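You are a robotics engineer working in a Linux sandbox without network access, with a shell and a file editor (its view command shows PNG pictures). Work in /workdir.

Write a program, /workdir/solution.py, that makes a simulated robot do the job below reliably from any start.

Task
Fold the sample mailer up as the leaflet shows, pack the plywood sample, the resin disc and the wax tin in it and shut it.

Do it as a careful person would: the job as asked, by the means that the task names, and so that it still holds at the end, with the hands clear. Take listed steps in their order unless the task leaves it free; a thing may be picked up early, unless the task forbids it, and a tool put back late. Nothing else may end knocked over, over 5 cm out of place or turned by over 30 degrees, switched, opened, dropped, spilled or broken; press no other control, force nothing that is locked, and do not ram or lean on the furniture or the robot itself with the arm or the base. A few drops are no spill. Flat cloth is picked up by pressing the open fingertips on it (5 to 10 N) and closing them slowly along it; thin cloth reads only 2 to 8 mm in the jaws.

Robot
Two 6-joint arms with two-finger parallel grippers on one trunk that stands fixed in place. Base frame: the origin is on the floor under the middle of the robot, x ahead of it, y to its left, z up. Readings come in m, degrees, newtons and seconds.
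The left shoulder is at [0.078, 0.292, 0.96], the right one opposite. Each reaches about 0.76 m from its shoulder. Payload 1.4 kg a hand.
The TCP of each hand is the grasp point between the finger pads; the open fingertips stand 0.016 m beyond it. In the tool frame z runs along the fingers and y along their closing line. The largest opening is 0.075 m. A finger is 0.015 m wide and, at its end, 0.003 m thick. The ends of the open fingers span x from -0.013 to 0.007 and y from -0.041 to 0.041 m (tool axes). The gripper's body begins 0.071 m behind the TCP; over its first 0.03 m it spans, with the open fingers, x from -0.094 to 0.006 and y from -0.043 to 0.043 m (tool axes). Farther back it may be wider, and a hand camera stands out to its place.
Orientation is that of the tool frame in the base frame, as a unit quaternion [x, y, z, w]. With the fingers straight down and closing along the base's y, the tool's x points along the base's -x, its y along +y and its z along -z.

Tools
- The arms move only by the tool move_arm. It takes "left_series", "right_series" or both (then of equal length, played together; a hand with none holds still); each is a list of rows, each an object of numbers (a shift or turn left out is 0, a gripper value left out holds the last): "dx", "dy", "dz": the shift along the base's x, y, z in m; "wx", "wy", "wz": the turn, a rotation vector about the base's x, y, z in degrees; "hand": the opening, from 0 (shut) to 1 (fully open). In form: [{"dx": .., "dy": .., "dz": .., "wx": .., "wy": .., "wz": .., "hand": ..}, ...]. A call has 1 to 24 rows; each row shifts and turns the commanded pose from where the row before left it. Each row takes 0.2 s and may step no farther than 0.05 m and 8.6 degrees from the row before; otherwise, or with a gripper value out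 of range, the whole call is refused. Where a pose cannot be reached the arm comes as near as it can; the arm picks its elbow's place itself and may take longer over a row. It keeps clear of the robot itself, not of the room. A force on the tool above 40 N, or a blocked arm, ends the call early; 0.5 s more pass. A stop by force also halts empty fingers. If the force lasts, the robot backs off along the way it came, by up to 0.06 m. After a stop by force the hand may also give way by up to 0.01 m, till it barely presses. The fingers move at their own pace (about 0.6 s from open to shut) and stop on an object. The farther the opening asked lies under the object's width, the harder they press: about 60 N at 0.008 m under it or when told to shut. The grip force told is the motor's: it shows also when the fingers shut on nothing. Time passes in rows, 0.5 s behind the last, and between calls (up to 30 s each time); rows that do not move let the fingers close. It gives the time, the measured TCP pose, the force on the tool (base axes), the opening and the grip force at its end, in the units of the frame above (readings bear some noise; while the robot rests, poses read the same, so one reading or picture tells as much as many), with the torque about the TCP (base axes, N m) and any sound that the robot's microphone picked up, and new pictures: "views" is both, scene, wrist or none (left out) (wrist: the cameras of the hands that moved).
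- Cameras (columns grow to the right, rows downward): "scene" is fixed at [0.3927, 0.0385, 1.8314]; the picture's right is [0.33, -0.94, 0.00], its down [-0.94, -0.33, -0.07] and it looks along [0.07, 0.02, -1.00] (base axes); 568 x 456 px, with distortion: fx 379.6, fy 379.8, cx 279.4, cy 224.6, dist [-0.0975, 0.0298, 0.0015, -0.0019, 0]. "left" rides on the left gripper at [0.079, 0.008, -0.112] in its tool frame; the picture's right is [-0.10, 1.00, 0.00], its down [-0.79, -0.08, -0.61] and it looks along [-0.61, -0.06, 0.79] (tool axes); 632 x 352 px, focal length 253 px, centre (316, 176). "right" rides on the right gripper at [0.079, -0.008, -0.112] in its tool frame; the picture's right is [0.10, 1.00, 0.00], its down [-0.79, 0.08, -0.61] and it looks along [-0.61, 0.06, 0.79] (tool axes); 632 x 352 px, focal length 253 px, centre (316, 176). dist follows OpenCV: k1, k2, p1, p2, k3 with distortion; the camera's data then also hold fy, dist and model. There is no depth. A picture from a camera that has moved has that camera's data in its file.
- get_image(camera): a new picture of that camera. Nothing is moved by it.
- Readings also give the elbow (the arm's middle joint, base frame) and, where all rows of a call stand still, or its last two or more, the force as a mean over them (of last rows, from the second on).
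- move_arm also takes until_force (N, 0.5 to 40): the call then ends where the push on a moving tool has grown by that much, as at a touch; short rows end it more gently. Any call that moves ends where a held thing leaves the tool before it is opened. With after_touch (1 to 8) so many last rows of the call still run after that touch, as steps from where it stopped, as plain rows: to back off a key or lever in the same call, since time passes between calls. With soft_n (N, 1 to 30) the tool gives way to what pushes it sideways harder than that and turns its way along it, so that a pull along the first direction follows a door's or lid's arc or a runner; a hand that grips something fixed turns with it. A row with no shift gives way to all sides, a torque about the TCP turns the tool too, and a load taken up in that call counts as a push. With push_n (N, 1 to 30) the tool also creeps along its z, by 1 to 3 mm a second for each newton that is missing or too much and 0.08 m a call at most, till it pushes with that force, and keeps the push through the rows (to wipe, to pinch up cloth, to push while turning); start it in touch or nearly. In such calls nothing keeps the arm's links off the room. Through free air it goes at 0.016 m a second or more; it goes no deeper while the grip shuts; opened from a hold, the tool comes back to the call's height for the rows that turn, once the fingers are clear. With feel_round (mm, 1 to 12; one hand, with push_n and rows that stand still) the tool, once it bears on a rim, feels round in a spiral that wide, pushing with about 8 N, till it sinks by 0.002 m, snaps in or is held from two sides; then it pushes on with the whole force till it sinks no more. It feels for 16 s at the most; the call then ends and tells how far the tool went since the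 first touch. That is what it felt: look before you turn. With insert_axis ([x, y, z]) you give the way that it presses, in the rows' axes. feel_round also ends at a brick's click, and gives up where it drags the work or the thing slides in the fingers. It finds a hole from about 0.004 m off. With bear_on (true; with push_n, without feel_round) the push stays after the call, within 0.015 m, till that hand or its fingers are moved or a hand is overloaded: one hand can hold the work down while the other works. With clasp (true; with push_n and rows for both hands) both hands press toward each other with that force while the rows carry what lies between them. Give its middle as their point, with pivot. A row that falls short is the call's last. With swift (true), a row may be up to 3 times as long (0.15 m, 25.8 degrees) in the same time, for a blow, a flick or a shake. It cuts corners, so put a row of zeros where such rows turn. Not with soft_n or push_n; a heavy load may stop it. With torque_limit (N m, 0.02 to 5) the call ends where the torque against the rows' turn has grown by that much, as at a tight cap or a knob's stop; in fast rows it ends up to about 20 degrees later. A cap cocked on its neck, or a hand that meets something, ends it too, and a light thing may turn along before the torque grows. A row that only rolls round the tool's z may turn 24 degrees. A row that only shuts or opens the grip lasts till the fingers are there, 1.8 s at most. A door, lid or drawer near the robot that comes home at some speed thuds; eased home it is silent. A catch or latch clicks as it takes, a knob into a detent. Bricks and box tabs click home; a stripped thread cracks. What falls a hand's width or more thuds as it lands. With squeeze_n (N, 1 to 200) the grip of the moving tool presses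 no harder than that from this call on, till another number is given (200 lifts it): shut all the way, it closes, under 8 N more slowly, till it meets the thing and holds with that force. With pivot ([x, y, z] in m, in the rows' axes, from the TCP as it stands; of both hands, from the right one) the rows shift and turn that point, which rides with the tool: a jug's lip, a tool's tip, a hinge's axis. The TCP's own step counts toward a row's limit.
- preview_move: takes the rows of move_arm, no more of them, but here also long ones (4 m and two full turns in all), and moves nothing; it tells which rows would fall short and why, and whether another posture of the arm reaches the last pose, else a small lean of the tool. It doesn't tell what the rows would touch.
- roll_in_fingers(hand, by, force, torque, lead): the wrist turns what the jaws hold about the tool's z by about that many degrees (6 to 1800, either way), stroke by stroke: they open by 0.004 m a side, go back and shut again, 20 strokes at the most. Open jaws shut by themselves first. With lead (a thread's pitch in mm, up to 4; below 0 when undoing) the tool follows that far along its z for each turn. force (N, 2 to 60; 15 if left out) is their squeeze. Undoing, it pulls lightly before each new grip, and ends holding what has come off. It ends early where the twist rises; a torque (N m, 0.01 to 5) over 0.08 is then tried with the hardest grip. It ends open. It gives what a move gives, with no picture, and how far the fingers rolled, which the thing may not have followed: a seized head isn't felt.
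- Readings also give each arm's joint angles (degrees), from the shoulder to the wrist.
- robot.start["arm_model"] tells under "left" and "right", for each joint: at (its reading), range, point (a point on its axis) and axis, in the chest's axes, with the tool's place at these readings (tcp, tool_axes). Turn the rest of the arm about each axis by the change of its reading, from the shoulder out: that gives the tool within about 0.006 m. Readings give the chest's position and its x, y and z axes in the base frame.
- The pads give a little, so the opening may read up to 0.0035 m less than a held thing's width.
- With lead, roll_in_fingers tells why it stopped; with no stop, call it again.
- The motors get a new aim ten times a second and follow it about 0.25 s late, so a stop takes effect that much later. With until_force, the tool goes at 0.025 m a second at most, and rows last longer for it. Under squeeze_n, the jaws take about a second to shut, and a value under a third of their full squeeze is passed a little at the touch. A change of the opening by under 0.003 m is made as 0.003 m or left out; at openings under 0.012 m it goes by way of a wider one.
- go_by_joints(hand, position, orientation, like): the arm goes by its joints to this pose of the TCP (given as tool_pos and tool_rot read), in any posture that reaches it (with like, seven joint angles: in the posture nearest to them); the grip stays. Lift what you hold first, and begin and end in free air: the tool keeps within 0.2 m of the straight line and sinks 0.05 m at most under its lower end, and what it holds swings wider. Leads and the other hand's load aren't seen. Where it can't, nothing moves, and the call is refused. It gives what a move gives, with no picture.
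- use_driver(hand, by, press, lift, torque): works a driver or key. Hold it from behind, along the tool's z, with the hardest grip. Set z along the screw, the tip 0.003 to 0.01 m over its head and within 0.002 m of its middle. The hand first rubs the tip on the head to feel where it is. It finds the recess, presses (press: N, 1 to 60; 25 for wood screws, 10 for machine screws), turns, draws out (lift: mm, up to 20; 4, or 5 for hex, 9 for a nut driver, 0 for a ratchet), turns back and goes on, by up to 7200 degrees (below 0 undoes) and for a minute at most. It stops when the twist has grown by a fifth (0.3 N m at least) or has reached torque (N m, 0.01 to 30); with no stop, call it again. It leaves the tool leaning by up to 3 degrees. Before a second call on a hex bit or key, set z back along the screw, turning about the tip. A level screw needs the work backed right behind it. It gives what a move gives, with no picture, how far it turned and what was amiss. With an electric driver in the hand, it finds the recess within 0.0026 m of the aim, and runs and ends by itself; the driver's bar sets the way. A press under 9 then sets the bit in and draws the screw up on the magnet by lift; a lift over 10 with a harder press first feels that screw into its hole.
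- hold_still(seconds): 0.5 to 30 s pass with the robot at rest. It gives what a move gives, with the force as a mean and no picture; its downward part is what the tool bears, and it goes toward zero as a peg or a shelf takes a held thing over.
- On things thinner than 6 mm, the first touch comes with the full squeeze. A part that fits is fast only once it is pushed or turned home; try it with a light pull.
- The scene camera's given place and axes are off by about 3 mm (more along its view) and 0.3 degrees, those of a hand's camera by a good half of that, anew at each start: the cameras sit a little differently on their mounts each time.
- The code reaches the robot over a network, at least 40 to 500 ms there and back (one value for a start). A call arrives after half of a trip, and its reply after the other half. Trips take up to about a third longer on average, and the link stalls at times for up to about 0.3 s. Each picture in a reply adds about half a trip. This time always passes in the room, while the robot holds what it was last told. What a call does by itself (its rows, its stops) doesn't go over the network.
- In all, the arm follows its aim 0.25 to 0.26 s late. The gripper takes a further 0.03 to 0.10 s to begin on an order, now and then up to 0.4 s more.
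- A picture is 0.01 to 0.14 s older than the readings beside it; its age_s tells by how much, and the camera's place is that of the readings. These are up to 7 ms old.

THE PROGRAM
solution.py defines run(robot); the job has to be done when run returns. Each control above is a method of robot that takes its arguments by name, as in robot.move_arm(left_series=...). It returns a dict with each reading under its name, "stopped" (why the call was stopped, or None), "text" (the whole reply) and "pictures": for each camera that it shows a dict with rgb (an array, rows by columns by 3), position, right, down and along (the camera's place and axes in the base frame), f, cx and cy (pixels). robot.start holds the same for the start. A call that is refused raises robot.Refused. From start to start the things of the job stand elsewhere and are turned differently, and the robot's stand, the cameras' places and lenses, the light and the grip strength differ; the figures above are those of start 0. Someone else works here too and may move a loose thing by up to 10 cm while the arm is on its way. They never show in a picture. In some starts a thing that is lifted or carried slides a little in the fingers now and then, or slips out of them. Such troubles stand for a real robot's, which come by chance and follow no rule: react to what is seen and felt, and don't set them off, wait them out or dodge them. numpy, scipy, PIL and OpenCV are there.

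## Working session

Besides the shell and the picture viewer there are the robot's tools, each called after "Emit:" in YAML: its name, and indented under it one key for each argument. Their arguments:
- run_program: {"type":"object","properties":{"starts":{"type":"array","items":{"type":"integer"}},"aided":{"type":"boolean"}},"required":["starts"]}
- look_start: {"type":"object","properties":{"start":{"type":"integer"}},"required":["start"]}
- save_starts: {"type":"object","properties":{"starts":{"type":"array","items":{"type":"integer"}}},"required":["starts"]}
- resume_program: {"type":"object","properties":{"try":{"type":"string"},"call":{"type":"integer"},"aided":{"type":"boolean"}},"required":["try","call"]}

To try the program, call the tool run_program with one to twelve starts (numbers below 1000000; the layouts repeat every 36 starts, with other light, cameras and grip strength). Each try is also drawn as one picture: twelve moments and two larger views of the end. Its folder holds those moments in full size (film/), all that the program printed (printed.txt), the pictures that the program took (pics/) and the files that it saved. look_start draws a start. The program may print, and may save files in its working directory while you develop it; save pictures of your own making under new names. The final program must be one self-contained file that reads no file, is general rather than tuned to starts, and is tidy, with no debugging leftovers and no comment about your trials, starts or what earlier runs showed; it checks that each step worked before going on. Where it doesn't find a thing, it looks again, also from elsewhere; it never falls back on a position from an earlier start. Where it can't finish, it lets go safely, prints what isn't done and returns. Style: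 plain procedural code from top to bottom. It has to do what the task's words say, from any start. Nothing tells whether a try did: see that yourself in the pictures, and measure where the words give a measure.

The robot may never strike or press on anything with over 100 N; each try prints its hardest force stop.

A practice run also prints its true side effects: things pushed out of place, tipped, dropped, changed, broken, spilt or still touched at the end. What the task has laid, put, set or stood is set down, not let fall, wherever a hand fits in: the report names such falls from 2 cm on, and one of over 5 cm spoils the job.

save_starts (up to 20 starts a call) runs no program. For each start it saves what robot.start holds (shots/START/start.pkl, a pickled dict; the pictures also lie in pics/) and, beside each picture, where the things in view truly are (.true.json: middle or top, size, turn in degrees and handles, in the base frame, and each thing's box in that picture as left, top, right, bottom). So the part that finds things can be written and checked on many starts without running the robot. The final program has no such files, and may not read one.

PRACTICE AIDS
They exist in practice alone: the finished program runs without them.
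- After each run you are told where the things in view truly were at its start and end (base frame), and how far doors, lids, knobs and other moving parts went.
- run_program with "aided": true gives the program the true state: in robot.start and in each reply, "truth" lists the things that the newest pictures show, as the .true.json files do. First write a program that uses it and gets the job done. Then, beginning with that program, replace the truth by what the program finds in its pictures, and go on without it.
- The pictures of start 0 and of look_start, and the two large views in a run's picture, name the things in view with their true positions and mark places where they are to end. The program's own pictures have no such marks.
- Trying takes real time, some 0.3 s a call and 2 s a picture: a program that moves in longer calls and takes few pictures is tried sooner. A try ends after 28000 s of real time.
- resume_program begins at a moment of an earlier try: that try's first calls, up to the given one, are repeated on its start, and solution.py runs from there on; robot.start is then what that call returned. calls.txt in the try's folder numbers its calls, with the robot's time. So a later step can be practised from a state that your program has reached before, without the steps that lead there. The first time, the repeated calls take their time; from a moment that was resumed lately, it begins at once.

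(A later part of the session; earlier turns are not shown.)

Emit:
run_program:
  starts: [2013,1010,2012,2014,2031,2084,2086,2093,2098,35,71,107]
  aided: true

```text
start 2013: the program ran to its end; ended at 841 s after 781 calls; force stops 0; side effects: none; picture: runs/082_start2013/film.png
truly, at the start (base frame, m): sample mailer middle [0.399, 0.128, 0.741], turned -70.0 degrees; plywood sample middle [0.456, -0.244, 0.749], turned 120.0 degrees; sample mailer inside top [0.402, 0.129, 0.743], turned -70.0 degrees; resin disc middle [0.413, -0.139, 0.748], turned -38.0 degrees; wax tin middle [0.368, 0.415, 0.749], turned -22.0 degrees; sample mailer left front ear middle [0.29, 0.212, 0.741], turned to -0.0 degrees (shut 90.0, open 0.0); sample mailer right front ear middle [0.368, -0.005, 0.741], turned to -0.0 degrees (shut 90.0, open 0.0); sample mailer front wall middle [0.328, 0.103, 0.741], turned to 0.0 degrees (shut 90.0, open 0.0); sample mailer left outer wall middle [0.356, 0.248, 0.741], turned to -0.0 degrees (shut 90.0, open 0.0); sample mailer left wall top middle [0.345, 0.279, 0.741], turned to -0.0 degrees (shut 90.0, open 0.0); sample mailer left inner wall middle [0.334, 0.308, 0.741], turned to -0.0 degrees (shut 90.0, open 0.0); sample mailer right outer wall middle [0.441, 0.008, 0.741], turned to -0.0 degrees (shut 90.0, open 0.0); sample mailer right wall top middle [0.452, -0.022, 0.741], turned to -0.0 degrees (shut 90.0, open 0.0); sample mailer left back ear middle [0.43, 0.261, 0.741], turned to 0.0 degrees (shut 90.0, open 0.0); sample mailer right inner wall middle [0.463, -0.052, 0.741], turned to -0.0 degrees (shut 90.0, open 0.0); sample mailer back wall middle [0.47, 0.154, 0.741], turned to -0.0 degrees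 (shut 90.0, open 0.0)
truly, at the end (base frame, m): sample mailer left wall top middle [0.416, 0.127, 0.799], turned to 94.7 degrees (shut 90.0, open 0.0); sample mailer left outer wall middle [0.416, 0.13, 0.771], turned to 89.5 degrees (shut 90.0, open 0.0); sample mailer left inner wall middle [0.416, 0.123, 0.771], turned to 84.6 degrees (shut 90.0, open 0.0); sample mailer left lid wing middle [0.418, 0.117, 0.777], turned to 93.2 degrees (shut 90.0, open 0.0); sample mailer right wall top middle [0.417, -0.064, 0.799], turned to 94.4 degrees (shut 90.0, open 0.0); sample mailer right outer wall middle [0.417, -0.067, 0.771], turned to 89.5 degrees (shut 90.0, open 0.0); sample mailer right inner wall middle [0.417, -0.06, 0.771], turned to 84.8 degrees (shut 90.0, open 0.0); sample mailer front wall middle [0.369, 0.031, 0.77], turned to 89.1 degrees (shut 90.0, open 0.0); sample mailer lid middle [0.417, 0.031, 0.797], turned to 91.5 degrees (shut 90.0, open 0.0); sample mailer back wall middle [0.462, 0.032, 0.771], turned to 91.3 degrees (shut 90.0, open 0.0)
truly, parts that move: sample mailer left front ear turns from 90 (shut) to 0 (open) degrees: -0 at the start, -13.8 to 155.5 on the way, 89.4 at the end; sample mailer right front ear turns from 90 (shut) to 0 (open) degrees: -0 at the start, -13.8 to 160 on the way, 89.4 at the end; sample mailer front wall turns from 90 (shut) to 0 (open) degrees: 0 at the start, 0 to 141.4 on the way, 89.1 at the end; sample mailer left outer wall turns from 90 (shut) to 0 (open) degrees: -0 at the start, -0.1 to 90.4 on the way, 89.5 at the end; sample mailer left wall top turns from 90 (shut) to 0 (open) degrees: -0 at the start, -0 to 154.8 on the way, 94.7 at the end; sample mailer left inner wall turns from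 90 (shut) to 0 (open) degrees: -0 at the start, -2.5 to 111.6 on the way, 84.6 at the end; sample mailer right outer wall turns from 90 (shut) to 0 (open) degrees: -0 at the start, -0.2 to 90.4 on the way, 89.5 at the end; sample mailer right wall top turns from 90 (shut) to 0 (open) degrees: -0 at the start, -0 to 99.2 on the way, 94.4 at the end
The mailer is folded, packed and shut.

start 1010: the program ran to its end; ended at 939 s after 851 calls; force stops 0; side effects: none; picture: runs/082_start1010/film.png
truly, at the start (base frame, m): sample mailer middle [0.434, 0.043, 0.741], turned 145.0 degrees; plywood sample middle [0.482, -0.216, 0.749], turned 74.0 degrees; sample mailer inside top [0.432, 0.04, 0.743], turned 145.0 degrees; resin disc middle [0.543, -0.298, 0.748], turned -58.0 degrees; wax tin middle [0.396, 0.32, 0.749], turned -111.0 degrees; sample mailer right wall top middle [0.304, 0.136, 0.741], turned to -0.0 degrees (shut 90.0, open 0.0); sample mailer right inner wall middle [0.278, 0.154, 0.741], turned to -0.0 degrees (shut 90.0, open 0.0); sample mailer right outer wall middle [0.33, 0.117, 0.741], turned to -0.0 degrees (shut 90.0, open 0.0); sample mailer right front ear middle [0.383, 0.17, 0.741], turned to -0.0 degrees (shut 90.0, open 0.0); sample mailer right back ear middle [0.297, 0.049, 0.741], turned to 0.0 degrees (shut 90.0, open 0.0); sample mailer right lid wing middle [0.26, -0.016, 0.741], turned to 0.0 degrees (shut 90.0, open 0.0); sample mailer front wall middle [0.478, 0.104, 0.741], turned to 0.0 degrees (shut 90.0, open 0.0); sample mailer back wall middle [0.39, -0.019, 0.741], turned to -0.0 degrees (shut 90.0, open 0.0); sample mailer lid middle [0.347, -0.079, 0.741], turned to -0.0 degrees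 (shut 90.0, open 0.0); sample mailer tuck flap middle [0.307, -0.136, 0.741], turned to -0.0 degrees (shut 90.0, open 0.0); sample mailer left front ear middle [0.571, 0.037, 0.741], turned to -0.0 degrees (shut 90.0, open 0.0)
truly, at the end (base frame, m): sample mailer left wall top middle [0.413, 0.106, 0.799], turned to 94.2 degrees (shut 90.0, open 0.0); sample mailer left outer wall middle [0.413, 0.109, 0.771], turned to 89.5 degrees (shut 90.0, open 0.0); sample mailer left lid wing middle [0.415, 0.097, 0.777], turned to 91.5 degrees (shut 90.0, open 0.0); sample mailer right wall top middle [0.42, -0.084, 0.799], turned to 94.4 degrees (shut 90.0, open 0.0); sample mailer right outer wall middle [0.42, -0.088, 0.771], turned to 89.5 degrees (shut 90.0, open 0.0); sample mailer right inner wall middle [0.419, -0.081, 0.771], turned to 84.9 degrees (shut 90.0, open 0.0); sample mailer lid middle [0.416, 0.011, 0.797], turned to 91.3 degrees (shut 90.0, open 0.0); sample mailer front wall middle [0.369, 0.009, 0.77], turned to 89.1 degrees (shut 90.0, open 0.0); sample mailer back wall middle [0.462, 0.012, 0.771], turned to 91.3 degrees (shut 90.0, open 0.0)
truly, parts that move: sample mailer right wall top turns from 90 (shut) to 0 (open) degrees: -0 at the start, -0.1 to 154.4 on the way, 94.4 at the end; sample mailer right inner wall turns from 90 (shut) to 0 (open) degrees: -0 at the start, -0.2 to 112.6 on the way, 84.9 at the end; sample mailer right outer wall turns from 90 (shut) to 0 (open) degrees: -0 at the start, -0.3 to 90.4 on the way, 89.5 at the end; sample mailer right front ear turns from 90 (shut) to 0 (open) degrees: -0 at the start, -13.9 to 158.1 on the way, 89.4 at the end; sample mailer right back ear turns from 90 (shut) to 0 (open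) degrees: 0 at the start, -6.1 to 149.1 on the way, 89.4 at the end; sample mailer right lid wing turns from 90 (shut) to 0 (open) degrees: 0 at the start, -1.8 to 162.7 on the way, 93.3 at the end; sample mailer front wall turns from 90 (shut) to 0 (open) degrees: 0 at the start, -0.2 to 141.5 on the way, 89.1 at the end; sample mailer back wall turns from 90 (shut) to 0 (open) degrees: -0 at the start, -0.3 to 91.4 on the way, 91.3 at the end
The mailer is folded, packed and shut.

start 2012: the program ran to its end; ended at 861 s after 751 calls; force stops 0; side effects: none; picture: runs/082_start2012/film.png
truly, at the start (base frame, m): sample mailer middle [0.399, 0.161, 0.741], turned -78.0 degrees; plywood sample middle [0.448, -0.187, 0.749], turned 29.0 degrees; sample mailer inside top [0.403, 0.162, 0.743], turned -78.0 degrees; resin disc middle [0.569, -0.098, 0.748], turned -165.0 degrees; wax tin middle [0.544, 0.437, 0.749], turned 38.0 degrees; sample mailer left front ear middle [0.303, 0.258, 0.741], turned to -0.0 degrees (shut 90.0, open 0.0); sample mailer left outer wall middle [0.373, 0.286, 0.741], turned to -0.0 degrees (shut 90.0, open 0.0); sample mailer front wall middle [0.325, 0.146, 0.741], turned to 0.0 degrees (shut 90.0, open 0.0); sample mailer left wall top middle [0.366, 0.317, 0.741], turned to -0.0 degrees (shut 90.0, open 0.0); sample mailer left inner wall middle [0.36, 0.348, 0.741], turned to -0.0 degrees (shut 90.0, open 0.0); sample mailer left back ear middle [0.448, 0.289, 0.741], turned to 0.0 degrees (shut 90.0, open 0.0); sample mailer back wall middle [0.473, 0.176, 0.741], turned to -0.0 degrees (shut 90.0, open 0.0); sample mailer right front ear middle [0.35, 0.033, 0.741], turned to -0.0 degrees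 (shut 90.0, open 0.0); sample mailer left lid wing middle [0.523, 0.297, 0.741], turned to 0.0 degrees (shut 90.0, open 0.0); sample mailer right outer wall middle [0.425, 0.036, 0.741], turned to -0.0 degrees (shut 90.0, open 0.0); sample mailer right wall top middle [0.431, 0.004, 0.741], turned to -0.0 degrees (shut 90.0, open 0.0)
truly, at the end (base frame, m): sample mailer right wall top middle [0.416, -0.102, 0.799], turned to 94.4 degrees (shut 90.0, open 0.0); sample mailer left wall top middle [0.408, 0.089, 0.799], turned to 94.5 degrees (shut 90.0, open 0.0); sample mailer right outer wall middle [0.416, -0.105, 0.771], turned to 89.5 degrees (shut 90.0, open 0.0); sample mailer right inner wall middle [0.416, -0.098, 0.771], turned to 84.9 degrees (shut 90.0, open 0.0); sample mailer left outer wall middle [0.407, 0.092, 0.771], turned to 89.5 degrees (shut 90.0, open 0.0); sample mailer right lid wing middle [0.417, -0.092, 0.776], turned to 94.2 degrees (shut 90.0, open 0.0); sample mailer left inner wall middle [0.408, 0.085, 0.771], turned to 84.7 degrees (shut 90.0, open 0.0); sample mailer left lid wing middle [0.41, 0.079, 0.777], turned to 93.9 degrees (shut 90.0, open 0.0); sample mailer front wall middle [0.365, -0.009, 0.77], turned to 89.1 degrees (shut 90.0, open 0.0); sample mailer lid middle [0.412, -0.007, 0.797], turned to 91.5 degrees (shut 90.0, open 0.0)
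truly, parts that move: sample mailer left front ear turns from 90 (shut) to 0 (open) degrees: -0 at the start, -17.2 to 158.5 on the way, 89.4 at the end; sample mailer left outer wall turns from 90 (shut) to 0 (open) degrees: -0 at the start, -0.1 to 90.4 on the way, 89.5 at the end; sample mailer front wall turns from 90 (shut) to 0 (open) degrees: 0 at the start, 0 to 142.5 on the way, 89.1 at the end; sample mailer left wall top turns from 90 (shut) to 0 (open) degrees: -0 at the start, -0.2 to 154.5 on the way, 94.5 at the end; sample mailer left inner wall turns from 90 (shut) to 0 (open) degrees: -0 at the start, -1.4 to 112 on the way, 84.7 at the end; sample mailer left back ear turns from 90 (shut) to 0 (open) degrees: 0 at the start, -1 to 145.7 on the way, 89.4 at the end; sample mailer back wall turns from 90 (shut) to 0 (open) degrees: -0 at the start, -0.4 to 91.4 on the way, 91.3 at the end; sample mailer right front ear turns from 90 (shut) to 0 (open) degrees: -0 at the start, -17.2 to 167.2 on the way, 89.4 at the end
The mailer is folded, packed and shut.

start 2014: the program ran to its end; ended at 944 s after 751 calls; force stops 0; side effects: none; picture: runs/082_start2014/film.png
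truly, at the start (base frame, m): sample mailer middle [0.335, 0.129, 0.741], turned -105.0 degrees; plywood sample middle [0.35, -0.168, 0.749], turned -2.0 degrees; sample mailer inside top [0.338, 0.128, 0.743], turned -105.0 degrees; resin disc middle [0.458, -0.176, 0.748], turned -123.0 degrees; wax tin middle [0.41, 0.427, 0.749], turned 16.0 degrees; sample mailer left front ear middle [0.293, 0.26, 0.741], turned to -0.0 degrees (shut 90.0, open 0.0); sample mailer left outer wall middle [0.368, 0.252, 0.741], turned to -0.0 degrees (shut 90.0, open 0.0); sample mailer left wall top middle [0.376, 0.284, 0.741], turned to -0.0 degrees (shut 90.0, open 0.0); sample mailer left inner wall middle [0.385, 0.314, 0.741], turned to -0.0 degrees (shut 90.0, open 0.0); sample mailer front wall middle [0.262, 0.149, 0.741], turned to 0.0 degrees (shut 90.0, open 0.0); sample mailer left back ear middle [0.436, 0.221, 0.741], turned to 0.0 degrees (shut 90.0, open 0.0); sample mailer back wall middle [0.408, 0.109, 0.741], turned to -0.0 degrees (shut 90.0, open 0.0); sample mailer left lid wing middle [0.507, 0.194, 0.741], turned to 0.0 degrees (shut 90.0, open 0.0); sample mailer right front ear middle [0.233, 0.038, 0.741], turned to -0.0 degrees (shut 90.0, open 0.0); sample mailer lid middle [0.479, 0.09, 0.741], turned to -0.0 degrees (shut 90.0, open 0.0); sample mailer right outer wall middle [0.301, 0.006, 0.741], turned to -0.0 degrees (shut 90.0, open 0.0)
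truly, at the end (base frame, m): sample mailer right wall top middle [0.415, -0.101, 0.799], turned to 94.3 degrees (shut 90.0, open 0.0); sample mailer left wall top middle [0.428, 0.089, 0.799], turned to 94.5 degrees (shut 90.0, open 0.0); sample mailer right outer wall middle [0.414, -0.104, 0.771], turned to 89.5 degrees (shut 90.0, open 0.0); sample mailer right inner wall middle [0.415, -0.097, 0.771], turned to 85.0 degrees (shut 90.0, open 0.0); sample mailer left outer wall middle [0.428, 0.093, 0.771], turned to 89.5 degrees (shut 90.0, open 0.0); sample mailer right lid wing middle [0.417, -0.091, 0.777], turned to 93.7 degrees (shut 90.0, open 0.0); sample mailer left inner wall middle [0.428, 0.085, 0.771], turned to 84.8 degrees (shut 90.0, open 0.0); sample mailer left lid wing middle [0.429, 0.08, 0.777], turned to 93.2 degrees (shut 90.0, open 0.0); sample mailer lid middle [0.421, -0.006, 0.797], turned to 91.4 degrees (shut 90.0, open 0.0); sample mailer front wall middle [0.374, -0.002, 0.77], turned to 89.1 degrees (shut 90.0, open 0.0)
truly, parts that move: sample mailer left front ear turns from 90 (shut) to 0 (open) degrees: -0 at the start, -13.6 to 153.3 on the way, 89.4 at the end; sample mailer left outer wall turns from 90 (shut) to 0 (open) degrees: -0 at the start, -0.1 to 90.4 on the way, 89.5 at the end; sample mailer left wall top turns from 90 (shut) to 0 (open) degrees: -0 at the start, -0 to 153.6 on the way, 94.5 at the end; sample mailer left inner wall turns from 90 (shut) to 0 (open) degrees: -0 at the start, -1.1 to 113.7 on the way, 84.8 at the end; sample mailer front wall turns from 90 (shut) to 0 (open) degrees: 0 at the start, -0.1 to 141.3 on the way, 89.1 at the end; sample mailer left back ear turns from 90 (shut) to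 0 (open) degrees: 0 at the start, -1 to 146 on the way, 89.4 at the end; sample mailer back wall turns from 90 (shut) to 0 (open) degrees: -0 at the start, -0.4 to 91.4 on the way, 91.3 at the end; sample mailer left lid wing turns from 90 (shut) to 0 (open) degrees: 0 at the start, 0 to 162 on the way, 93.2 at the end
The mailer is folded, packed and shut.

start 2031: the program ran to its end; ended at 995 s after 781 calls; force stops 0; side effects: none; picture: runs/082_start2031/film.png
truly, at the start (base frame, m): sample mailer middle [0.393, 0.075, 0.741], turned -89.0 degrees; plywood sample middle [0.452, -0.227, 0.749], turned -45.0 degrees; sample mailer inside top [0.397, 0.075, 0.743], turned -89.0 degrees; resin disc middle [0.531, -0.104, 0.748], turned 92.0 degrees; wax tin middle [0.273, 0.337, 0.749], turned 83.0 degrees; sample mailer right front ear middle [0.32, -0.041, 0.741], turned to -0.0 degrees (shut 90.0, open 0.0); sample mailer left front ear middle [0.318, 0.189, 0.741], turned to -0.0 degrees (shut 90.0, open 0.0); sample mailer front wall middle [0.318, 0.074, 0.741], turned to 0.0 degrees (shut 90.0, open 0.0); sample mailer left outer wall middle [0.392, 0.202, 0.741], turned to -0.0 degrees (shut 90.0, open 0.0); sample mailer right outer wall middle [0.394, -0.053, 0.741], turned to -0.0 degrees (shut 90.0, open 0.0); sample mailer right wall top middle [0.395, -0.085, 0.741], turned to -0.0 degrees (shut 90.0, open 0.0); sample mailer left wall top middle [0.392, 0.235, 0.741], turned to -0.0 degrees (shut 90.0, open 0.0); sample mailer right inner wall middle [0.395, -0.116, 0.741], turned to -0.0 degrees (shut 90.0, open 0.0); sample mailer left inner wall middle [0.391, 0.266, 0.741], turned to -0.0 degrees (shut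 90.0, open 0.0); sample mailer left back ear middle [0.466, 0.191, 0.741], turned to 0.0 degrees (shut 90.0, open 0.0); sample mailer right back ear middle [0.468, -0.039, 0.741], turned to 0.0 degrees (shut 90.0, open 0.0)
truly, at the end (base frame, m): sample mailer left wall top middle [0.408, 0.117, 0.799], turned to 94.4 degrees (shut 90.0, open 0.0); sample mailer left outer wall middle [0.408, 0.12, 0.771], turned to 89.5 degrees (shut 90.0, open 0.0); sample mailer left lid wing middle [0.41, 0.107, 0.777], turned to 93.3 degrees (shut 90.0, open 0.0); sample mailer right wall top middle [0.406, -0.074, 0.799], turned to 94.4 degrees (shut 90.0, open 0.0); sample mailer right outer wall middle [0.406, -0.077, 0.771], turned to 89.5 degrees (shut 90.0, open 0.0); sample mailer right inner wall middle [0.407, -0.07, 0.771], turned to 84.9 degrees (shut 90.0, open 0.0); sample mailer right lid wing middle [0.408, -0.064, 0.777], turned to 94.0 degrees (shut 90.0, open 0.0); sample mailer lid middle [0.408, 0.021, 0.797], turned to 91.4 degrees (shut 90.0, open 0.0); sample mailer front wall middle [0.361, 0.022, 0.77], turned to 89.1 degrees (shut 90.0, open 0.0)
truly, parts that move: sample mailer right front ear turns from 90 (shut) to 0 (open) degrees: -0 at the start, -14.2 to 164.8 on the way, 89.4 at the end; sample mailer left front ear turns from 90 (shut) to 0 (open) degrees: -0 at the start, -14.2 to 159.3 on the way, 89.4 at the end; sample mailer front wall turns from 90 (shut) to 0 (open) degrees: 0 at the start, 0 to 141.6 on the way, 89.1 at the end; sample mailer left outer wall turns from 90 (shut) to 0 (open) degrees: -0 at the start, -0.1 to 90.4 on the way, 89.5 at the end; sample mailer right outer wall turns from 90 (shut) to 0 (open) degrees: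 -0 at the start, -0.2 to 90.4 on the way, 89.5 at the end; sample mailer right wall top turns from 90 (shut) to 0 (open) degrees: -0 at the start, -0 to 153.4 on the way, 94.4 at the end; sample mailer left wall top turns from 90 (shut) to 0 (open) degrees: -0 at the start, -0 to 152.6 on the way, 94.4 at the end; sample mailer right inner wall turns from 90 (shut) to 0 (open) degrees: -0 at the start, -2.7 to 110.7 on the way, 84.9 at the end
The mailer is folded, packed and shut.

start 2084: the program ran to its end; ended at 1399 s after 946 calls; force stops 1, the hardest at 40 N; side effects: none; picture: runs/082_start2084/film.png
truly, at the start (base frame, m): sample mailer middle [0.399, 0.161, 0.741], turned -78.0 degrees; plywood sample middle [0.448, -0.187, 0.749], turned 29.0 degrees; sample mailer inside top [0.403, 0.162, 0.743], turned -78.0 degrees; resin disc middle [0.569, -0.098, 0.748], turned -165.0 degrees; wax tin middle [0.544, 0.437, 0.749], turned 38.0 degrees; sample mailer left front ear middle [0.303, 0.258, 0.741], turned to -0.0 degrees (shut 90.0, open 0.0); sample mailer front wall middle [0.325, 0.146, 0.741], turned to 0.0 degrees (shut 90.0, open 0.0); sample mailer left outer wall middle [0.373, 0.286, 0.741], turned to -0.0 degrees (shut 90.0, open 0.0); sample mailer left wall top middle [0.366, 0.317, 0.741], turned to -0.0 degrees (shut 90.0, open 0.0); sample mailer left inner wall middle [0.36, 0.348, 0.741], turned to -0.0 degrees (shut 90.0, open 0.0); sample mailer left back ear middle [0.448, 0.289, 0.741], turned to 0.0 degrees (shut 90.0, open 0.0); sample mailer back wall middle [0.473, 0.176, 0.741], turned to -0.0 degrees (shut 90.0, open 0.0); sample mailer right front ear middle [0.35, 0.033, 0.741],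 turned to -0.0 degrees (shut 90.0, open 0.0); sample mailer left lid wing middle [0.523, 0.297, 0.741], turned to 0.0 degrees (shut 90.0, open 0.0); sample mailer right outer wall middle [0.425, 0.036, 0.741], turned to -0.0 degrees (shut 90.0, open 0.0); sample mailer lid middle [0.545, 0.192, 0.741], turned to -0.0 degrees (shut 90.0, open 0.0)
truly, at the end (base frame, m): sample mailer middle [0.41, 0.008, 0.741], turned -81.0 degrees; plywood sample middle [0.42, -0.045, 0.752], turned 99.0 degrees; sample mailer inside top [0.414, 0.008, 0.743], turned -81.0 degrees; resin disc middle [0.419, 0.066, 0.751], turned 122.0 degrees; wax tin middle [0.398, 0.015, 0.752], turned 87.0 degrees; sample mailer left lid wing middle [0.425, 0.096, 0.845], turned to 95.8 degrees (shut 90.0, open 0.0); sample mailer left wall top middle [0.396, 0.102, 0.799], turned to 94.8 degrees (shut 90.0, open 0.0); sample mailer left front ear middle [0.37, 0.098, 0.769], turned to 89.4 degrees (shut 90.0, open 0.0); sample mailer left outer wall middle [0.396, 0.105, 0.771], turned to 89.5 degrees (shut 90.0, open 0.0); sample mailer left inner wall middle [0.397, 0.098, 0.771], turned to 84.5 degrees (shut 90.0, open 0.0); sample mailer right wall top middle [0.425, -0.086, 0.799], turned to 94.7 degrees (shut 90.0, open 0.0); sample mailer right lid wing middle [0.451, -0.071, 0.845], turned to 98.0 degrees (shut 90.0, open 0.0); sample mailer right outer wall middle [0.425, -0.09, 0.771], turned to 89.5 degrees (shut 90.0, open 0.0); sample mailer right inner wall middle [0.424, -0.083, 0.771], turned to 84.6 degrees (shut 90.0, open 0.0); sample mailer right back ear middle [0.451, -0.082, 0.769], turned to 89.4 degrees (shut 90.0, open 0.0); sample mailer tuck flap middle [0.462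, 0.016, 0.915], turned to -1.4 degrees (shut 90.0, open 0.0)
truly, parts that move: sample mailer left front ear turns from 90 (shut) to 0 (open) degrees: -0 at the start, -13 to 159 on the way, 89.4 at the end; sample mailer front wall turns from 90 (shut) to 0 (open) degrees: 0 at the start, 0 to 141 on the way, 89 at the end; sample mailer left outer wall turns from 90 (shut) to 0 (open) degrees: -0 at the start, -0.1 to 90.4 on the way, 89.5 at the end; sample mailer left wall top turns from 90 (shut) to 0 (open) degrees: -0 at the start, -0 to 149.6 on the way, 94.8 at the end; sample mailer left inner wall turns from 90 (shut) to 0 (open) degrees: -0 at the start, -1 to 112.3 on the way, 84.5 at the end; sample mailer left back ear turns from 90 (shut) to 0 (open) degrees: 0 at the start, -1 to 146 on the way, 89.4 at the end; sample mailer back wall turns from 90 (shut) to 0 (open) degrees: -0 at the start, -0.5 to 90.4 on the way, 89.2 at the end; sample mailer right front ear turns from 90 (shut) to 0 (open) degrees: -0 at the start, -13 to 162.7 on the way, 89.4 at the end
Stopped because the flap does not stay bent. Not done: folding the wings and the flap; shutting the lid.

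start 2086: the program ran to its end; ended at 872 s after 755 calls; force stops 1, the hardest at 40 N; side effects: none; picture: runs/082_start2086/film.png
truly, at the start (base frame, m): sample mailer middle [0.335, 0.129, 0.741], turned -105.0 degrees; plywood sample middle [0.35, -0.168, 0.749], turned -2.0 degrees; sample mailer inside top [0.338, 0.128, 0.743], turned -105.0 degrees; resin disc middle [0.458, -0.176, 0.748], turned -123.0 degrees; wax tin middle [0.41, 0.427, 0.749], turned 16.0 degrees; sample mailer right inner wall middle [0.285, -0.055, 0.741], turned to -0.0 degrees (shut 90.0, open 0.0); sample mailer right wall top middle [0.293, -0.025, 0.741], turned to -0.0 degrees (shut 90.0, open 0.0); sample mailer left outer wall middle [0.368, 0.252, 0.741], turned to -0.0 degrees (shut 90.0, open 0.0); sample mailer left front ear middle [0.293, 0.26, 0.741], turned to -0.0 degrees (shut 90.0, open 0.0); sample mailer right outer wall middle [0.301, 0.006, 0.741], turned to -0.0 degrees (shut 90.0, open 0.0); sample mailer left wall top middle [0.376, 0.284, 0.741], turned to -0.0 degrees (shut 90.0, open 0.0); sample mailer right front ear middle [0.233, 0.038, 0.741], turned to -0.0 degrees (shut 90.0, open 0.0); sample mailer front wall middle [0.262, 0.149, 0.741], turned to 0.0 degrees (shut 90.0, open 0.0); sample mailer left back ear middle [0.436, 0.221, 0.741], turned to 0.0 degrees (shut 90.0, open 0.0); sample mailer left inner wall middle [0.385, 0.314, 0.741], turned to -0.0 degrees (shut 90.0, open 0.0); sample mailer right back ear middle [0.376, -0.001, 0.741], turned to 0.0 degrees (shut 90.0, open 0.0)
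truly, at the end (base frame, m): sample mailer right wall top middle [0.415, -0.096, 0.799], turned to 94.4 degrees (shut 90.0, open 0.0); sample mailer left wall top middle [0.439, 0.093, 0.799], turned to 94.7 degrees (shut 90.0, open 0.0); sample mailer right outer wall middle [0.415, -0.099, 0.771], turned to 89.5 degrees (shut 90.0, open 0.0); sample mailer left outer wall middle [0.44, 0.097, 0.771], turned to 89.5 degrees (shut 90.0, open 0.0); sample mailer right inner wall middle [0.415, -0.092, 0.771], turned to 84.8 degrees (shut 90.0, open 0.0); sample mailer left lid wing middle [0.44, 0.084, 0.776], turned to 92.8 degrees (shut 90.0, open 0.0); sample mailer front wall middle [0.381, 0.005, 0.77], turned to 89.1 degrees (shut 90.0, open 0.0); sample mailer lid middle [0.427, -0.001, 0.797], turned to 91.5 degrees (shut 90.0, open 0.0)
truly, parts that move: sample mailer right inner wall turns from 90 (shut) to 0 (open) degrees: -0 at the start, -2.2 to 112.1 on the way, 84.8 at the end; sample mailer right wall top turns from 90 (shut) to 0 (open) degrees: -0 at the start, -0 to 151.7 on the way, 94.4 at the end; sample mailer left outer wall turns from 90 (shut) to 0 (open) degrees: -0 at the start, -0.1 to 90.4 on the way, 89.5 at the end; sample mailer left front ear turns from 90 (shut) to 0 (open) degrees: -0 at the start, -10.3 to 158.8 on the way, 89.4 at the end; sample mailer right outer wall turns from 90 (shut) to 0 (open) degrees: -0 at the start, -0.2 to 90.4 on the way, 89.5 at the end; sample mailer left wall top turns from 90 (shut) to 0 (open) degrees: -0 at the start, -0 to 153.3 on the way, 94.7 at the end; sample mailer right front ear turns from 90 (shut) to 0 (open) degrees: -0 at the start, -10.3 to 155.5 on the way, 89.4 at the end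; sample mailer front wall turns from 90 (shut) to 0 (open) degrees: 0 at the start, -0.1 to 139.7 on the way, 89.1 at the end
The mailer is folded, packed and shut.

start 2093: the program ran to its end; ended at 868 s after 779 calls; force stops 0; side effects: none; picture: runs/082_start2093/film.png
truly, at the start (base frame, m): sample mailer middle [0.472, -0.044, 0.741], turned -69.0 degrees; plywood sample middle [0.647, -0.245, 0.749], turned -121.0 degrees; sample mailer inside top [0.476, -0.042, 0.743], turned -69.0 degrees; resin disc middle [0.371, -0.272, 0.748], turned 118.0 degrees; wax tin middle [0.526, 0.275, 0.749], turned 158.0 degrees; sample mailer left front ear middle [0.363, 0.038, 0.741], turned to -0.0 degrees (shut 90.0, open 0.0); sample mailer right front ear middle [0.443, -0.177, 0.741], turned to -0.0 degrees (shut 90.0, open 0.0); sample mailer left inner wall middle [0.405, 0.136, 0.741], turned to -0.0 degrees (shut 90.0, open 0.0); sample mailer left wall top middle [0.416, 0.106, 0.741], turned to -0.0 degrees (shut 90.0, open 0.0); sample mailer left outer wall middle [0.427, 0.076, 0.741], turned to -0.0 degrees (shut 90.0, open 0.0); sample mailer front wall middle [0.402, -0.07, 0.741], turned to 0.0 degrees (shut 90.0, open 0.0); sample mailer right outer wall middle [0.517, -0.163, 0.741], turned to -0.0 degrees (shut 90.0, open 0.0); sample mailer right wall top middle [0.528, -0.193, 0.741], turned to -0.0 degrees (shut 90.0, open 0.0); sample mailer right inner wall middle [0.539, -0.223, 0.741], turned to -0.0 degrees (shut 90.0, open 0.0); sample mailer left back ear middle [0.501, 0.09, 0.741], turned to 0.0 degrees (shut 90.0, open 0.0); sample mailer right back ear middle [0.582, -0.125, 0.741], turned to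 0.0 degrees (shut 90.0, open 0.0)
truly, at the end (base frame, m): sample mailer left wall top middle [0.436, 0.105, 0.799], turned to 94.7 degrees (shut 90.0, open 0.0); sample mailer left outer wall middle [0.436, 0.108, 0.771], turned to 89.5 degrees (shut 90.0, open 0.0); sample mailer left lid wing middle [0.437, 0.096, 0.777], turned to 93.3 degrees (shut 90.0, open 0.0); sample mailer right wall top middle [0.427, -0.085, 0.799], turned to 94.4 degrees (shut 90.0, open 0.0); sample mailer right outer wall middle [0.427, -0.088, 0.771], turned to 89.5 degrees (shut 90.0, open 0.0); sample mailer right inner wall middle [0.427, -0.081, 0.771], turned to 84.9 degrees (shut 90.0, open 0.0); sample mailer front wall middle [0.384, 0.012, 0.77], turned to 89.1 degrees (shut 90.0, open 0.0); sample mailer lid middle [0.431, 0.01, 0.797], turned to 91.5 degrees (shut 90.0, open 0.0); sample mailer back wall middle [0.477, 0.008, 0.771], turned to 91.3 degrees (shut 90.0, open 0.0)
truly, parts that move: sample mailer left front ear turns from 90 (shut) to 0 (open) degrees: -0 at the start, -14.1 to 158.8 on the way, 89.4 at the end; sample mailer right front ear turns from 90 (shut) to 0 (open) degrees: -0 at the start, -14.1 to 156.8 on the way, 89.4 at the end; sample mailer left inner wall turns from 90 (shut) to 0 (open) degrees: -0 at the start, -2.4 to 111.5 on the way, 84.6 at the end; sample mailer left wall top turns from 90 (shut) to 0 (open) degrees: -0 at the start, -0 to 157 on the way, 94.7 at the end; sample mailer left outer wall turns from 90 (shut) to 0 (open) degrees: -0 at the start, -0.1 to 90.4 on the way, 89.5 at the end; sample mailer front wall turns from 90 (shut) to 0 (open) degrees: 0 at the start, 0 to 141.5 on the way, 89.1 at the end; sample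 mailer right outer wall turns from 90 (shut) to 0 (open) degrees: -0 at the start, -0.2 to 90.4 on the way, 89.5 at the end; sample mailer right wall top turns from 90 (shut) to 0 (open) degrees: -0 at the start, -0 to 151.5 on the way, 94.4 at the end
The mailer is folded, packed and shut.

start 2098: the program ran to its end; ended at 892 s after 833 calls; force stops 1, the hardest at 40 N; side effects: none; picture: runs/082_start2098/film.png
truly, at the start (base frame, m): sample mailer middle [0.499, 0.103, 0.741], turned 24.0 degrees; plywood sample middle [0.321, -0.169, 0.749], turned 120.0 degrees; sample mailer inside top [0.497, 0.107, 0.743], turned 24.0 degrees; resin disc middle [0.443, -0.191, 0.748], turned 29.0 degrees; wax tin middle [0.508, 0.484, 0.749], turned 22.0 degrees; sample mailer left inner wall middle [0.324, 0.025, 0.741], turned to -0.0 degrees (shut 90.0, open 0.0); sample mailer left wall top middle [0.353, 0.038, 0.741], turned to -0.0 degrees (shut 90.0, open 0.0); sample mailer left outer wall middle [0.382, 0.051, 0.741], turned to -0.0 degrees (shut 90.0, open 0.0); sample mailer left front ear middle [0.424, -0.011, 0.741], turned to -0.0 degrees (shut 90.0, open 0.0); sample mailer left lid wing middle [0.339, 0.195, 0.741], turned to 0.0 degrees (shut 90.0, open 0.0); sample mailer left back ear middle [0.364, 0.124, 0.741], turned to 0.0 degrees (shut 90.0, open 0.0); sample mailer lid middle [0.437, 0.24, 0.741], turned to -0.0 degrees (shut 90.0, open 0.0); sample mailer back wall middle [0.468, 0.172, 0.741], turned to -0.0 degrees (shut 90.0, open 0.0); sample mailer tuck flap middle [0.409, 0.304, 0.741], turned to -0.0 degrees (shut 90.0, open 0.0); sample mailer front wall middle [0.53, 0.035, 0.741], turned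 to 0.0 degrees (shut 90.0, open 0.0); sample mailer right lid wing middle [0.536, 0.284, 0.741], turned to 0.0 degrees (shut 90.0, open 0.0)
truly, at the end (base frame, m): sample mailer right wall top middle [0.391, -0.099, 0.799], turned to 94.1 degrees (shut 90.0, open 0.0); sample mailer left wall top middle [0.394, 0.092, 0.799], turned to 94.6 degrees (shut 90.0, open 0.0); sample mailer right outer wall middle [0.391, -0.102, 0.771], turned to 89.5 degrees (shut 90.0, open 0.0); sample mailer left outer wall middle [0.394, 0.095, 0.771], turned to 89.5 degrees (shut 90.0, open 0.0); sample mailer right inner wall middle [0.391, -0.095, 0.771], turned to 85.2 degrees (shut 90.0, open 0.0); sample mailer left lid wing middle [0.396, 0.082, 0.777], turned to 93.4 degrees (shut 90.0, open 0.0); sample mailer lid middle [0.393, -0.004, 0.797], turned to 91.5 degrees (shut 90.0, open 0.0); sample mailer front wall middle [0.346, -0.003, 0.77], turned to 89.1 degrees (shut 90.0, open 0.0)
truly, parts that move: sample mailer left inner wall turns from 90 (shut) to 0 (open) degrees: -0 at the start, -1.6 to 111.8 on the way, 84.7 at the end; sample mailer left wall top turns from 90 (shut) to 0 (open) degrees: -0 at the start, -0 to 156.8 on the way, 94.6 at the end; sample mailer left outer wall turns from 90 (shut) to 0 (open) degrees: -0 at the start, -0.2 to 90.4 on the way, 89.5 at the end; sample mailer left front ear turns from 90 (shut) to 0 (open) degrees: -0 at the start, -12.4 to 154.3 on the way, 89.4 at the end; sample mailer left lid wing turns from 90 (shut) to 0 (open) degrees: 0 at the start, 0 to 163 on the way, 93.4 at the end; sample mailer left back ear turns from 90 (shut) to 0 (open) degrees: 0 at the start, -1 to 149.1 on the way, 89.4 at the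 end; sample mailer lid turns from 90 (shut) to 0 (open) degrees: -0 at the start, -14 to 91.5 on the way, 91.5 at the end; sample mailer back wall turns from 90 (shut) to 0 (open) degrees: -0 at the start, -0.1 to 91.4 on the way, 91.3 at the end
The mailer is folded, packed and shut.

start 35: the program ran to its end; ended at 1166 s after 944 calls; force stops 4, the hardest at 46 N; side effects: sample box on the floor; picture: runs/082_start35/film.png
truly, at the start (base frame, m): sample mailer middle [0.571, 0.182, 0.741], turned 110.0 degrees; plywood sample middle [0.702, -0.19, 0.749], turned -7.0 degrees; sample mailer inside top [0.567, 0.181, 0.743], turned 110.0 degrees; resin disc middle [0.579, -0.193, 0.748], turned -15.0 degrees; wax tin middle [0.532, 0.46, 0.749], turned 81.0 degrees; sample mailer right lid wing middle [0.394, 0.234, 0.741], turned to 0.0 degrees (shut 90.0, open 0.0); sample mailer tuck flap middle [0.364, 0.108, 0.741], turned to -0.0 degrees (shut 90.0, open 0.0); sample mailer lid middle [0.43, 0.132, 0.741], turned to -0.0 degrees (shut 90.0, open 0.0); sample mailer right back ear middle [0.463, 0.266, 0.741], turned to 0.0 degrees (shut 90.0, open 0.0); sample mailer back wall middle [0.5, 0.157, 0.741], turned to -0.0 degrees (shut 90.0, open 0.0); sample mailer right outer wall middle [0.528, 0.302, 0.741], turned to -0.0 degrees (shut 90.0, open 0.0); sample mailer right wall top middle [0.517, 0.333, 0.741], turned to -0.0 degrees (shut 90.0, open 0.0); sample mailer left lid wing middle [0.467, 0.031, 0.741], turned to 0.0 degrees (shut 90.0, open 0.0); sample mailer right inner wall middle [0.507, 0.363, 0.741], turned to -0.0 degrees (shut 90.0, open 0.0); sample mailer left back ear middle [0.54, 0.049, 0.741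], turned to 0.0 degrees (shut 90.0, open 0.0); sample mailer right front ear middle [0.602, 0.316, 0.741], turned to -0.0 degrees (shut 90.0, open 0.0)
truly, at the end (base frame, m): sample mailer middle [0.456, -0.265, 0.001], turned 153.0 degrees; plywood sample middle [0.554, -0.418, 0.749], turned -90.0 degrees; sample mailer inside top [0.454, -0.269, 0.003], turned 153.0 degrees; resin disc middle [0.412, -0.421, 0.748], turned -43.0 degrees; wax tin middle [0.532, 0.46, 0.749], turned 81.0 degrees
truly, parts that move: sample mailer right lid wing turns from 90 (shut) to 0 (open) degrees: 0 at the start, -0.2 to 0.3 on the way, 0.1 at the end; sample mailer tuck flap turns from 90 (shut) to 0 (open) degrees: -0 at the start, -1.5 to 3.4 on the way, 0.9 at the end; sample mailer lid turns from 90 (shut) to 0 (open) degrees: -0 at the start, -0.8 to 14.7 on the way, 3 at the end; sample mailer right back ear turns from 90 (shut) to 0 (open) degrees: 0 at the start, -5.9 to 150.8 on the way, 89.4 at the end; sample mailer back wall turns from 90 (shut) to 0 (open) degrees: -0 at the start, -0.1 to 90.5 on the way, 89.1 at the end; sample mailer right outer wall turns from 90 (shut) to 0 (open) degrees: -0 at the start, -0.2 to 90.4 on the way, 89.5 at the end; sample mailer right wall top turns from 90 (shut) to 0 (open) degrees: -0 at the start, -1.1 to 153.6 on the way, 94 at the end; sample mailer left lid wing turns from 90 (shut) to 0 (open) degrees: 0 at the start, 0 to 51.7 on the way, 17.5 at the end
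Stopped because the mailer is not to be seen. Not done: locking the side walls; packing the samples; folding the wings and the flap; shutting the lid.

start 71: the program ran to its end; ended at 1090 s after 916 calls; force stops 0; side effects: none; picture: runs/082_start71/film.png
truly, at the start (base frame, m): sample mailer middle [0.571, 0.182, 0.741], turned 110.0 degrees; plywood sample middle [0.702, -0.19, 0.749], turned -7.0 degrees; sample mailer inside top [0.567, 0.181, 0.743], turned 110.0 degrees; resin disc middle [0.579, -0.193, 0.748], turned -15.0 degrees; wax tin middle [0.532, 0.46, 0.749], turned 81.0 degrees; sample mailer right lid wing middle [0.394, 0.234, 0.741], turned to 0.0 degrees (shut 90.0, open 0.0); sample mailer tuck flap middle [0.364, 0.108, 0.741], turned to -0.0 degrees (shut 90.0, open 0.0); sample mailer right back ear middle [0.463, 0.266, 0.741], turned to 0.0 degrees (shut 90.0, open 0.0); sample mailer lid middle [0.43, 0.132, 0.741], turned to -0.0 degrees (shut 90.0, open 0.0); sample mailer back wall middle [0.5, 0.157, 0.741], turned to -0.0 degrees (shut 90.0, open 0.0); sample mailer right outer wall middle [0.528, 0.302, 0.741], turned to -0.0 degrees (shut 90.0, open 0.0); sample mailer right wall top middle [0.517, 0.333, 0.741], turned to -0.0 degrees (shut 90.0, open 0.0); sample mailer right inner wall middle [0.507, 0.363, 0.741], turned to -0.0 degrees (shut 90.0, open 0.0); sample mailer left lid wing middle [0.467, 0.031, 0.741], turned to 0.0 degrees (shut 90.0, open 0.0); sample mailer left back ear middle [0.54, 0.049, 0.741], turned to 0.0 degrees (shut 90.0, open 0.0); sample mailer right front ear middle [0.602, 0.316, 0.741], turned to -0.0 degrees (shut 90.0, open 0.0)
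truly, at the end (base frame, m): sample mailer middle [0.411, -0.008, 0.741], turned -91.0 degrees; sample mailer right wall top middle [0.409, -0.103, 0.799], turned to 93.0 degrees (shut 90.0, open 0.0); sample mailer left wall top middle [0.412, 0.087, 0.799], turned to 94.5 degrees (shut 90.0, open 0.0); sample mailer right outer wall middle [0.409, -0.107, 0.771], turned to 89.5 degrees (shut 90.0, open 0.0); sample mailer left outer wall middle [0.412, 0.091, 0.771], turned to 89.5 degrees (shut 90.0, open 0.0); sample mailer right inner wall middle [0.409, -0.099, 0.771], turned to 86.3 degrees (shut 90.0, open 0.0); sample mailer left inner wall middle [0.412, 0.083, 0.771], turned to 84.8 degrees (shut 90.0, open 0.0); sample mailer left lid wing middle [0.414, 0.079, 0.776], turned to 90.9 degrees (shut 90.0, open 0.0); sample mailer front wall middle [0.364, -0.007, 0.77], turned to 89.1 degrees (shut 90.0, open 0.0); sample mailer lid middle [0.411, -0.008, 0.797], turned to 91.5 degrees (shut 90.0, open 0.0)
truly, parts that move: sample mailer right lid wing turns from 90 (shut) to 0 (open) degrees: 0 at the start, -1.5 to 162.6 on the way, 93.5 at the end; sample mailer tuck flap turns from 90 (shut) to 0 (open) degrees: -0 at the start, -1.6 to 138.2 on the way, 88.1 at the end; sample mailer right back ear turns from 90 (shut) to 0 (open) degrees: 0 at the start, -5.2 to 149.4 on the way, 89.4 at the end; sample mailer lid turns from 90 (shut) to 0 (open) degrees: -0 at the start, -13.3 to 91.5 on the way, 91.5 at the end; sample mailer back wall turns from 90 (shut) to 0 (open) degrees: -0 at the start, -0.1 to 91.3 on the way, 91.3 at the end; sample mailer right outer wall turns from 90 (shut) to 0 (open) degrees: -0 at the start, -0.2 to 90.4 on the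 way, 89.5 at the end; sample mailer right wall top turns from 90 (shut) to 0 (open) degrees: -0 at the start, -0.1 to 100 on the way, 93 at the end; sample mailer right inner wall turns from 90 (shut) to 0 (open) degrees: -0 at the start, -1.2 to 107.1 on the way, 86.3 at the end
The mailer is folded, packed and shut.

start 107: the program ran to its end; ended at 1018 s after 917 calls; force stops 0; side effects: none; picture: runs/082_start107/film.png
truly, at the start (base frame, m): sample mailer middle [0.571, 0.183, 0.741], turned 110.0 degrees; plywood sample middle [0.702, -0.19, 0.749], turned -7.0 degrees; sample mailer inside top [0.567, 0.181, 0.743], turned 110.0 degrees; resin disc middle [0.579, -0.193, 0.748], turned -15.0 degrees; wax tin middle [0.532, 0.46, 0.749], turned 81.0 degrees; sample mailer right lid wing middle [0.394, 0.234, 0.741], turned to 0.0 degrees (shut 90.0, open 0.0); sample mailer tuck flap middle [0.364, 0.109, 0.741], turned to -0.0 degrees (shut 90.0, open 0.0); sample mailer right back ear middle [0.463, 0.266, 0.741], turned to 0.0 degrees (shut 90.0, open 0.0); sample mailer lid middle [0.43, 0.132, 0.741], turned to -0.0 degrees (shut 90.0, open 0.0); sample mailer back wall middle [0.5, 0.157, 0.741], turned to -0.0 degrees (shut 90.0, open 0.0); sample mailer right outer wall middle [0.528, 0.303, 0.741], turned to -0.0 degrees (shut 90.0, open 0.0); sample mailer right wall top middle [0.517, 0.333, 0.741], turned to -0.0 degrees (shut 90.0, open 0.0); sample mailer right inner wall middle [0.507, 0.363, 0.741], turned to -0.0 degrees (shut 90.0, open 0.0); sample mailer left lid wing middle [0.467, 0.031, 0.741], turned to 0.0 degrees (shut 90.0, open 0.0); sample mailer left back ear middle [0.54, 0.049, 0.741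], turned to 0.0 degrees (shut 90.0, open 0.0); sample mailer right front ear middle [0.602, 0.316, 0.741], turned to -0.0 degrees (shut 90.0, open 0.0)
truly, at the end (base frame, m): sample mailer middle [0.424, 0.0, 0.741], turned -90.0 degrees; sample mailer left wall top middle [0.424, 0.095, 0.799], turned to 94.6 degrees (shut 90.0, open 0.0); sample mailer left outer wall middle [0.424, 0.099, 0.771], turned to 89.5 degrees (shut 90.0, open 0.0); sample mailer right wall top middle [0.425, -0.095, 0.799], turned to 94.2 degrees (shut 90.0, open 0.0); sample mailer left lid wing middle [0.425, 0.086, 0.777], turned to 93.6 degrees (shut 90.0, open 0.0); sample mailer right outer wall middle [0.425, -0.098, 0.771], turned to 89.5 degrees (shut 90.0, open 0.0); sample mailer right inner wall middle [0.425, -0.091, 0.771], turned to 85.1 degrees (shut 90.0, open 0.0); sample mailer front wall middle [0.377, 0.0, 0.77], turned to 89.1 degrees (shut 90.0, open 0.0); sample mailer lid middle [0.424, 0.0, 0.797], turned to 91.5 degrees (shut 90.0, open 0.0)
truly, parts that move: sample mailer right lid wing turns from 90 (shut) to 0 (open) degrees: 0 at the start, -0.1 to 164.2 on the way, 94.7 at the end; sample mailer tuck flap turns from 90 (shut) to 0 (open) degrees: -0 at the start, -2.1 to 134.2 on the way, 88.1 at the end; sample mailer right back ear turns from 90 (shut) to 0 (open) degrees: 0 at the start, -5.2 to 153.6 on the way, 89.4 at the end; sample mailer lid turns from 90 (shut) to 0 (open) degrees: -0 at the start, -15.9 to 91.5 on the way, 91.5 at the end; sample mailer back wall turns from 90 (shut) to 0 (open) degrees: -0 at the start, -0.2 to 91.4 on the way, 91.3 at the end; sample mailer right outer wall turns from 90 (shut) to 0 (open) degrees: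 -0 at the start, -0.2 to 90.4 on the way, 89.5 at the end; sample mailer right wall top turns from 90 (shut) to 0 (open) degrees: -0 at the start, -0.1 to 150.6 on the way, 94.2 at the end; sample mailer right inner wall turns from 90 (shut) to 0 (open) degrees: -0 at the start, -0.1 to 112 on the way, 85.1 at the end
The mailer is folded, packed and shut.
```

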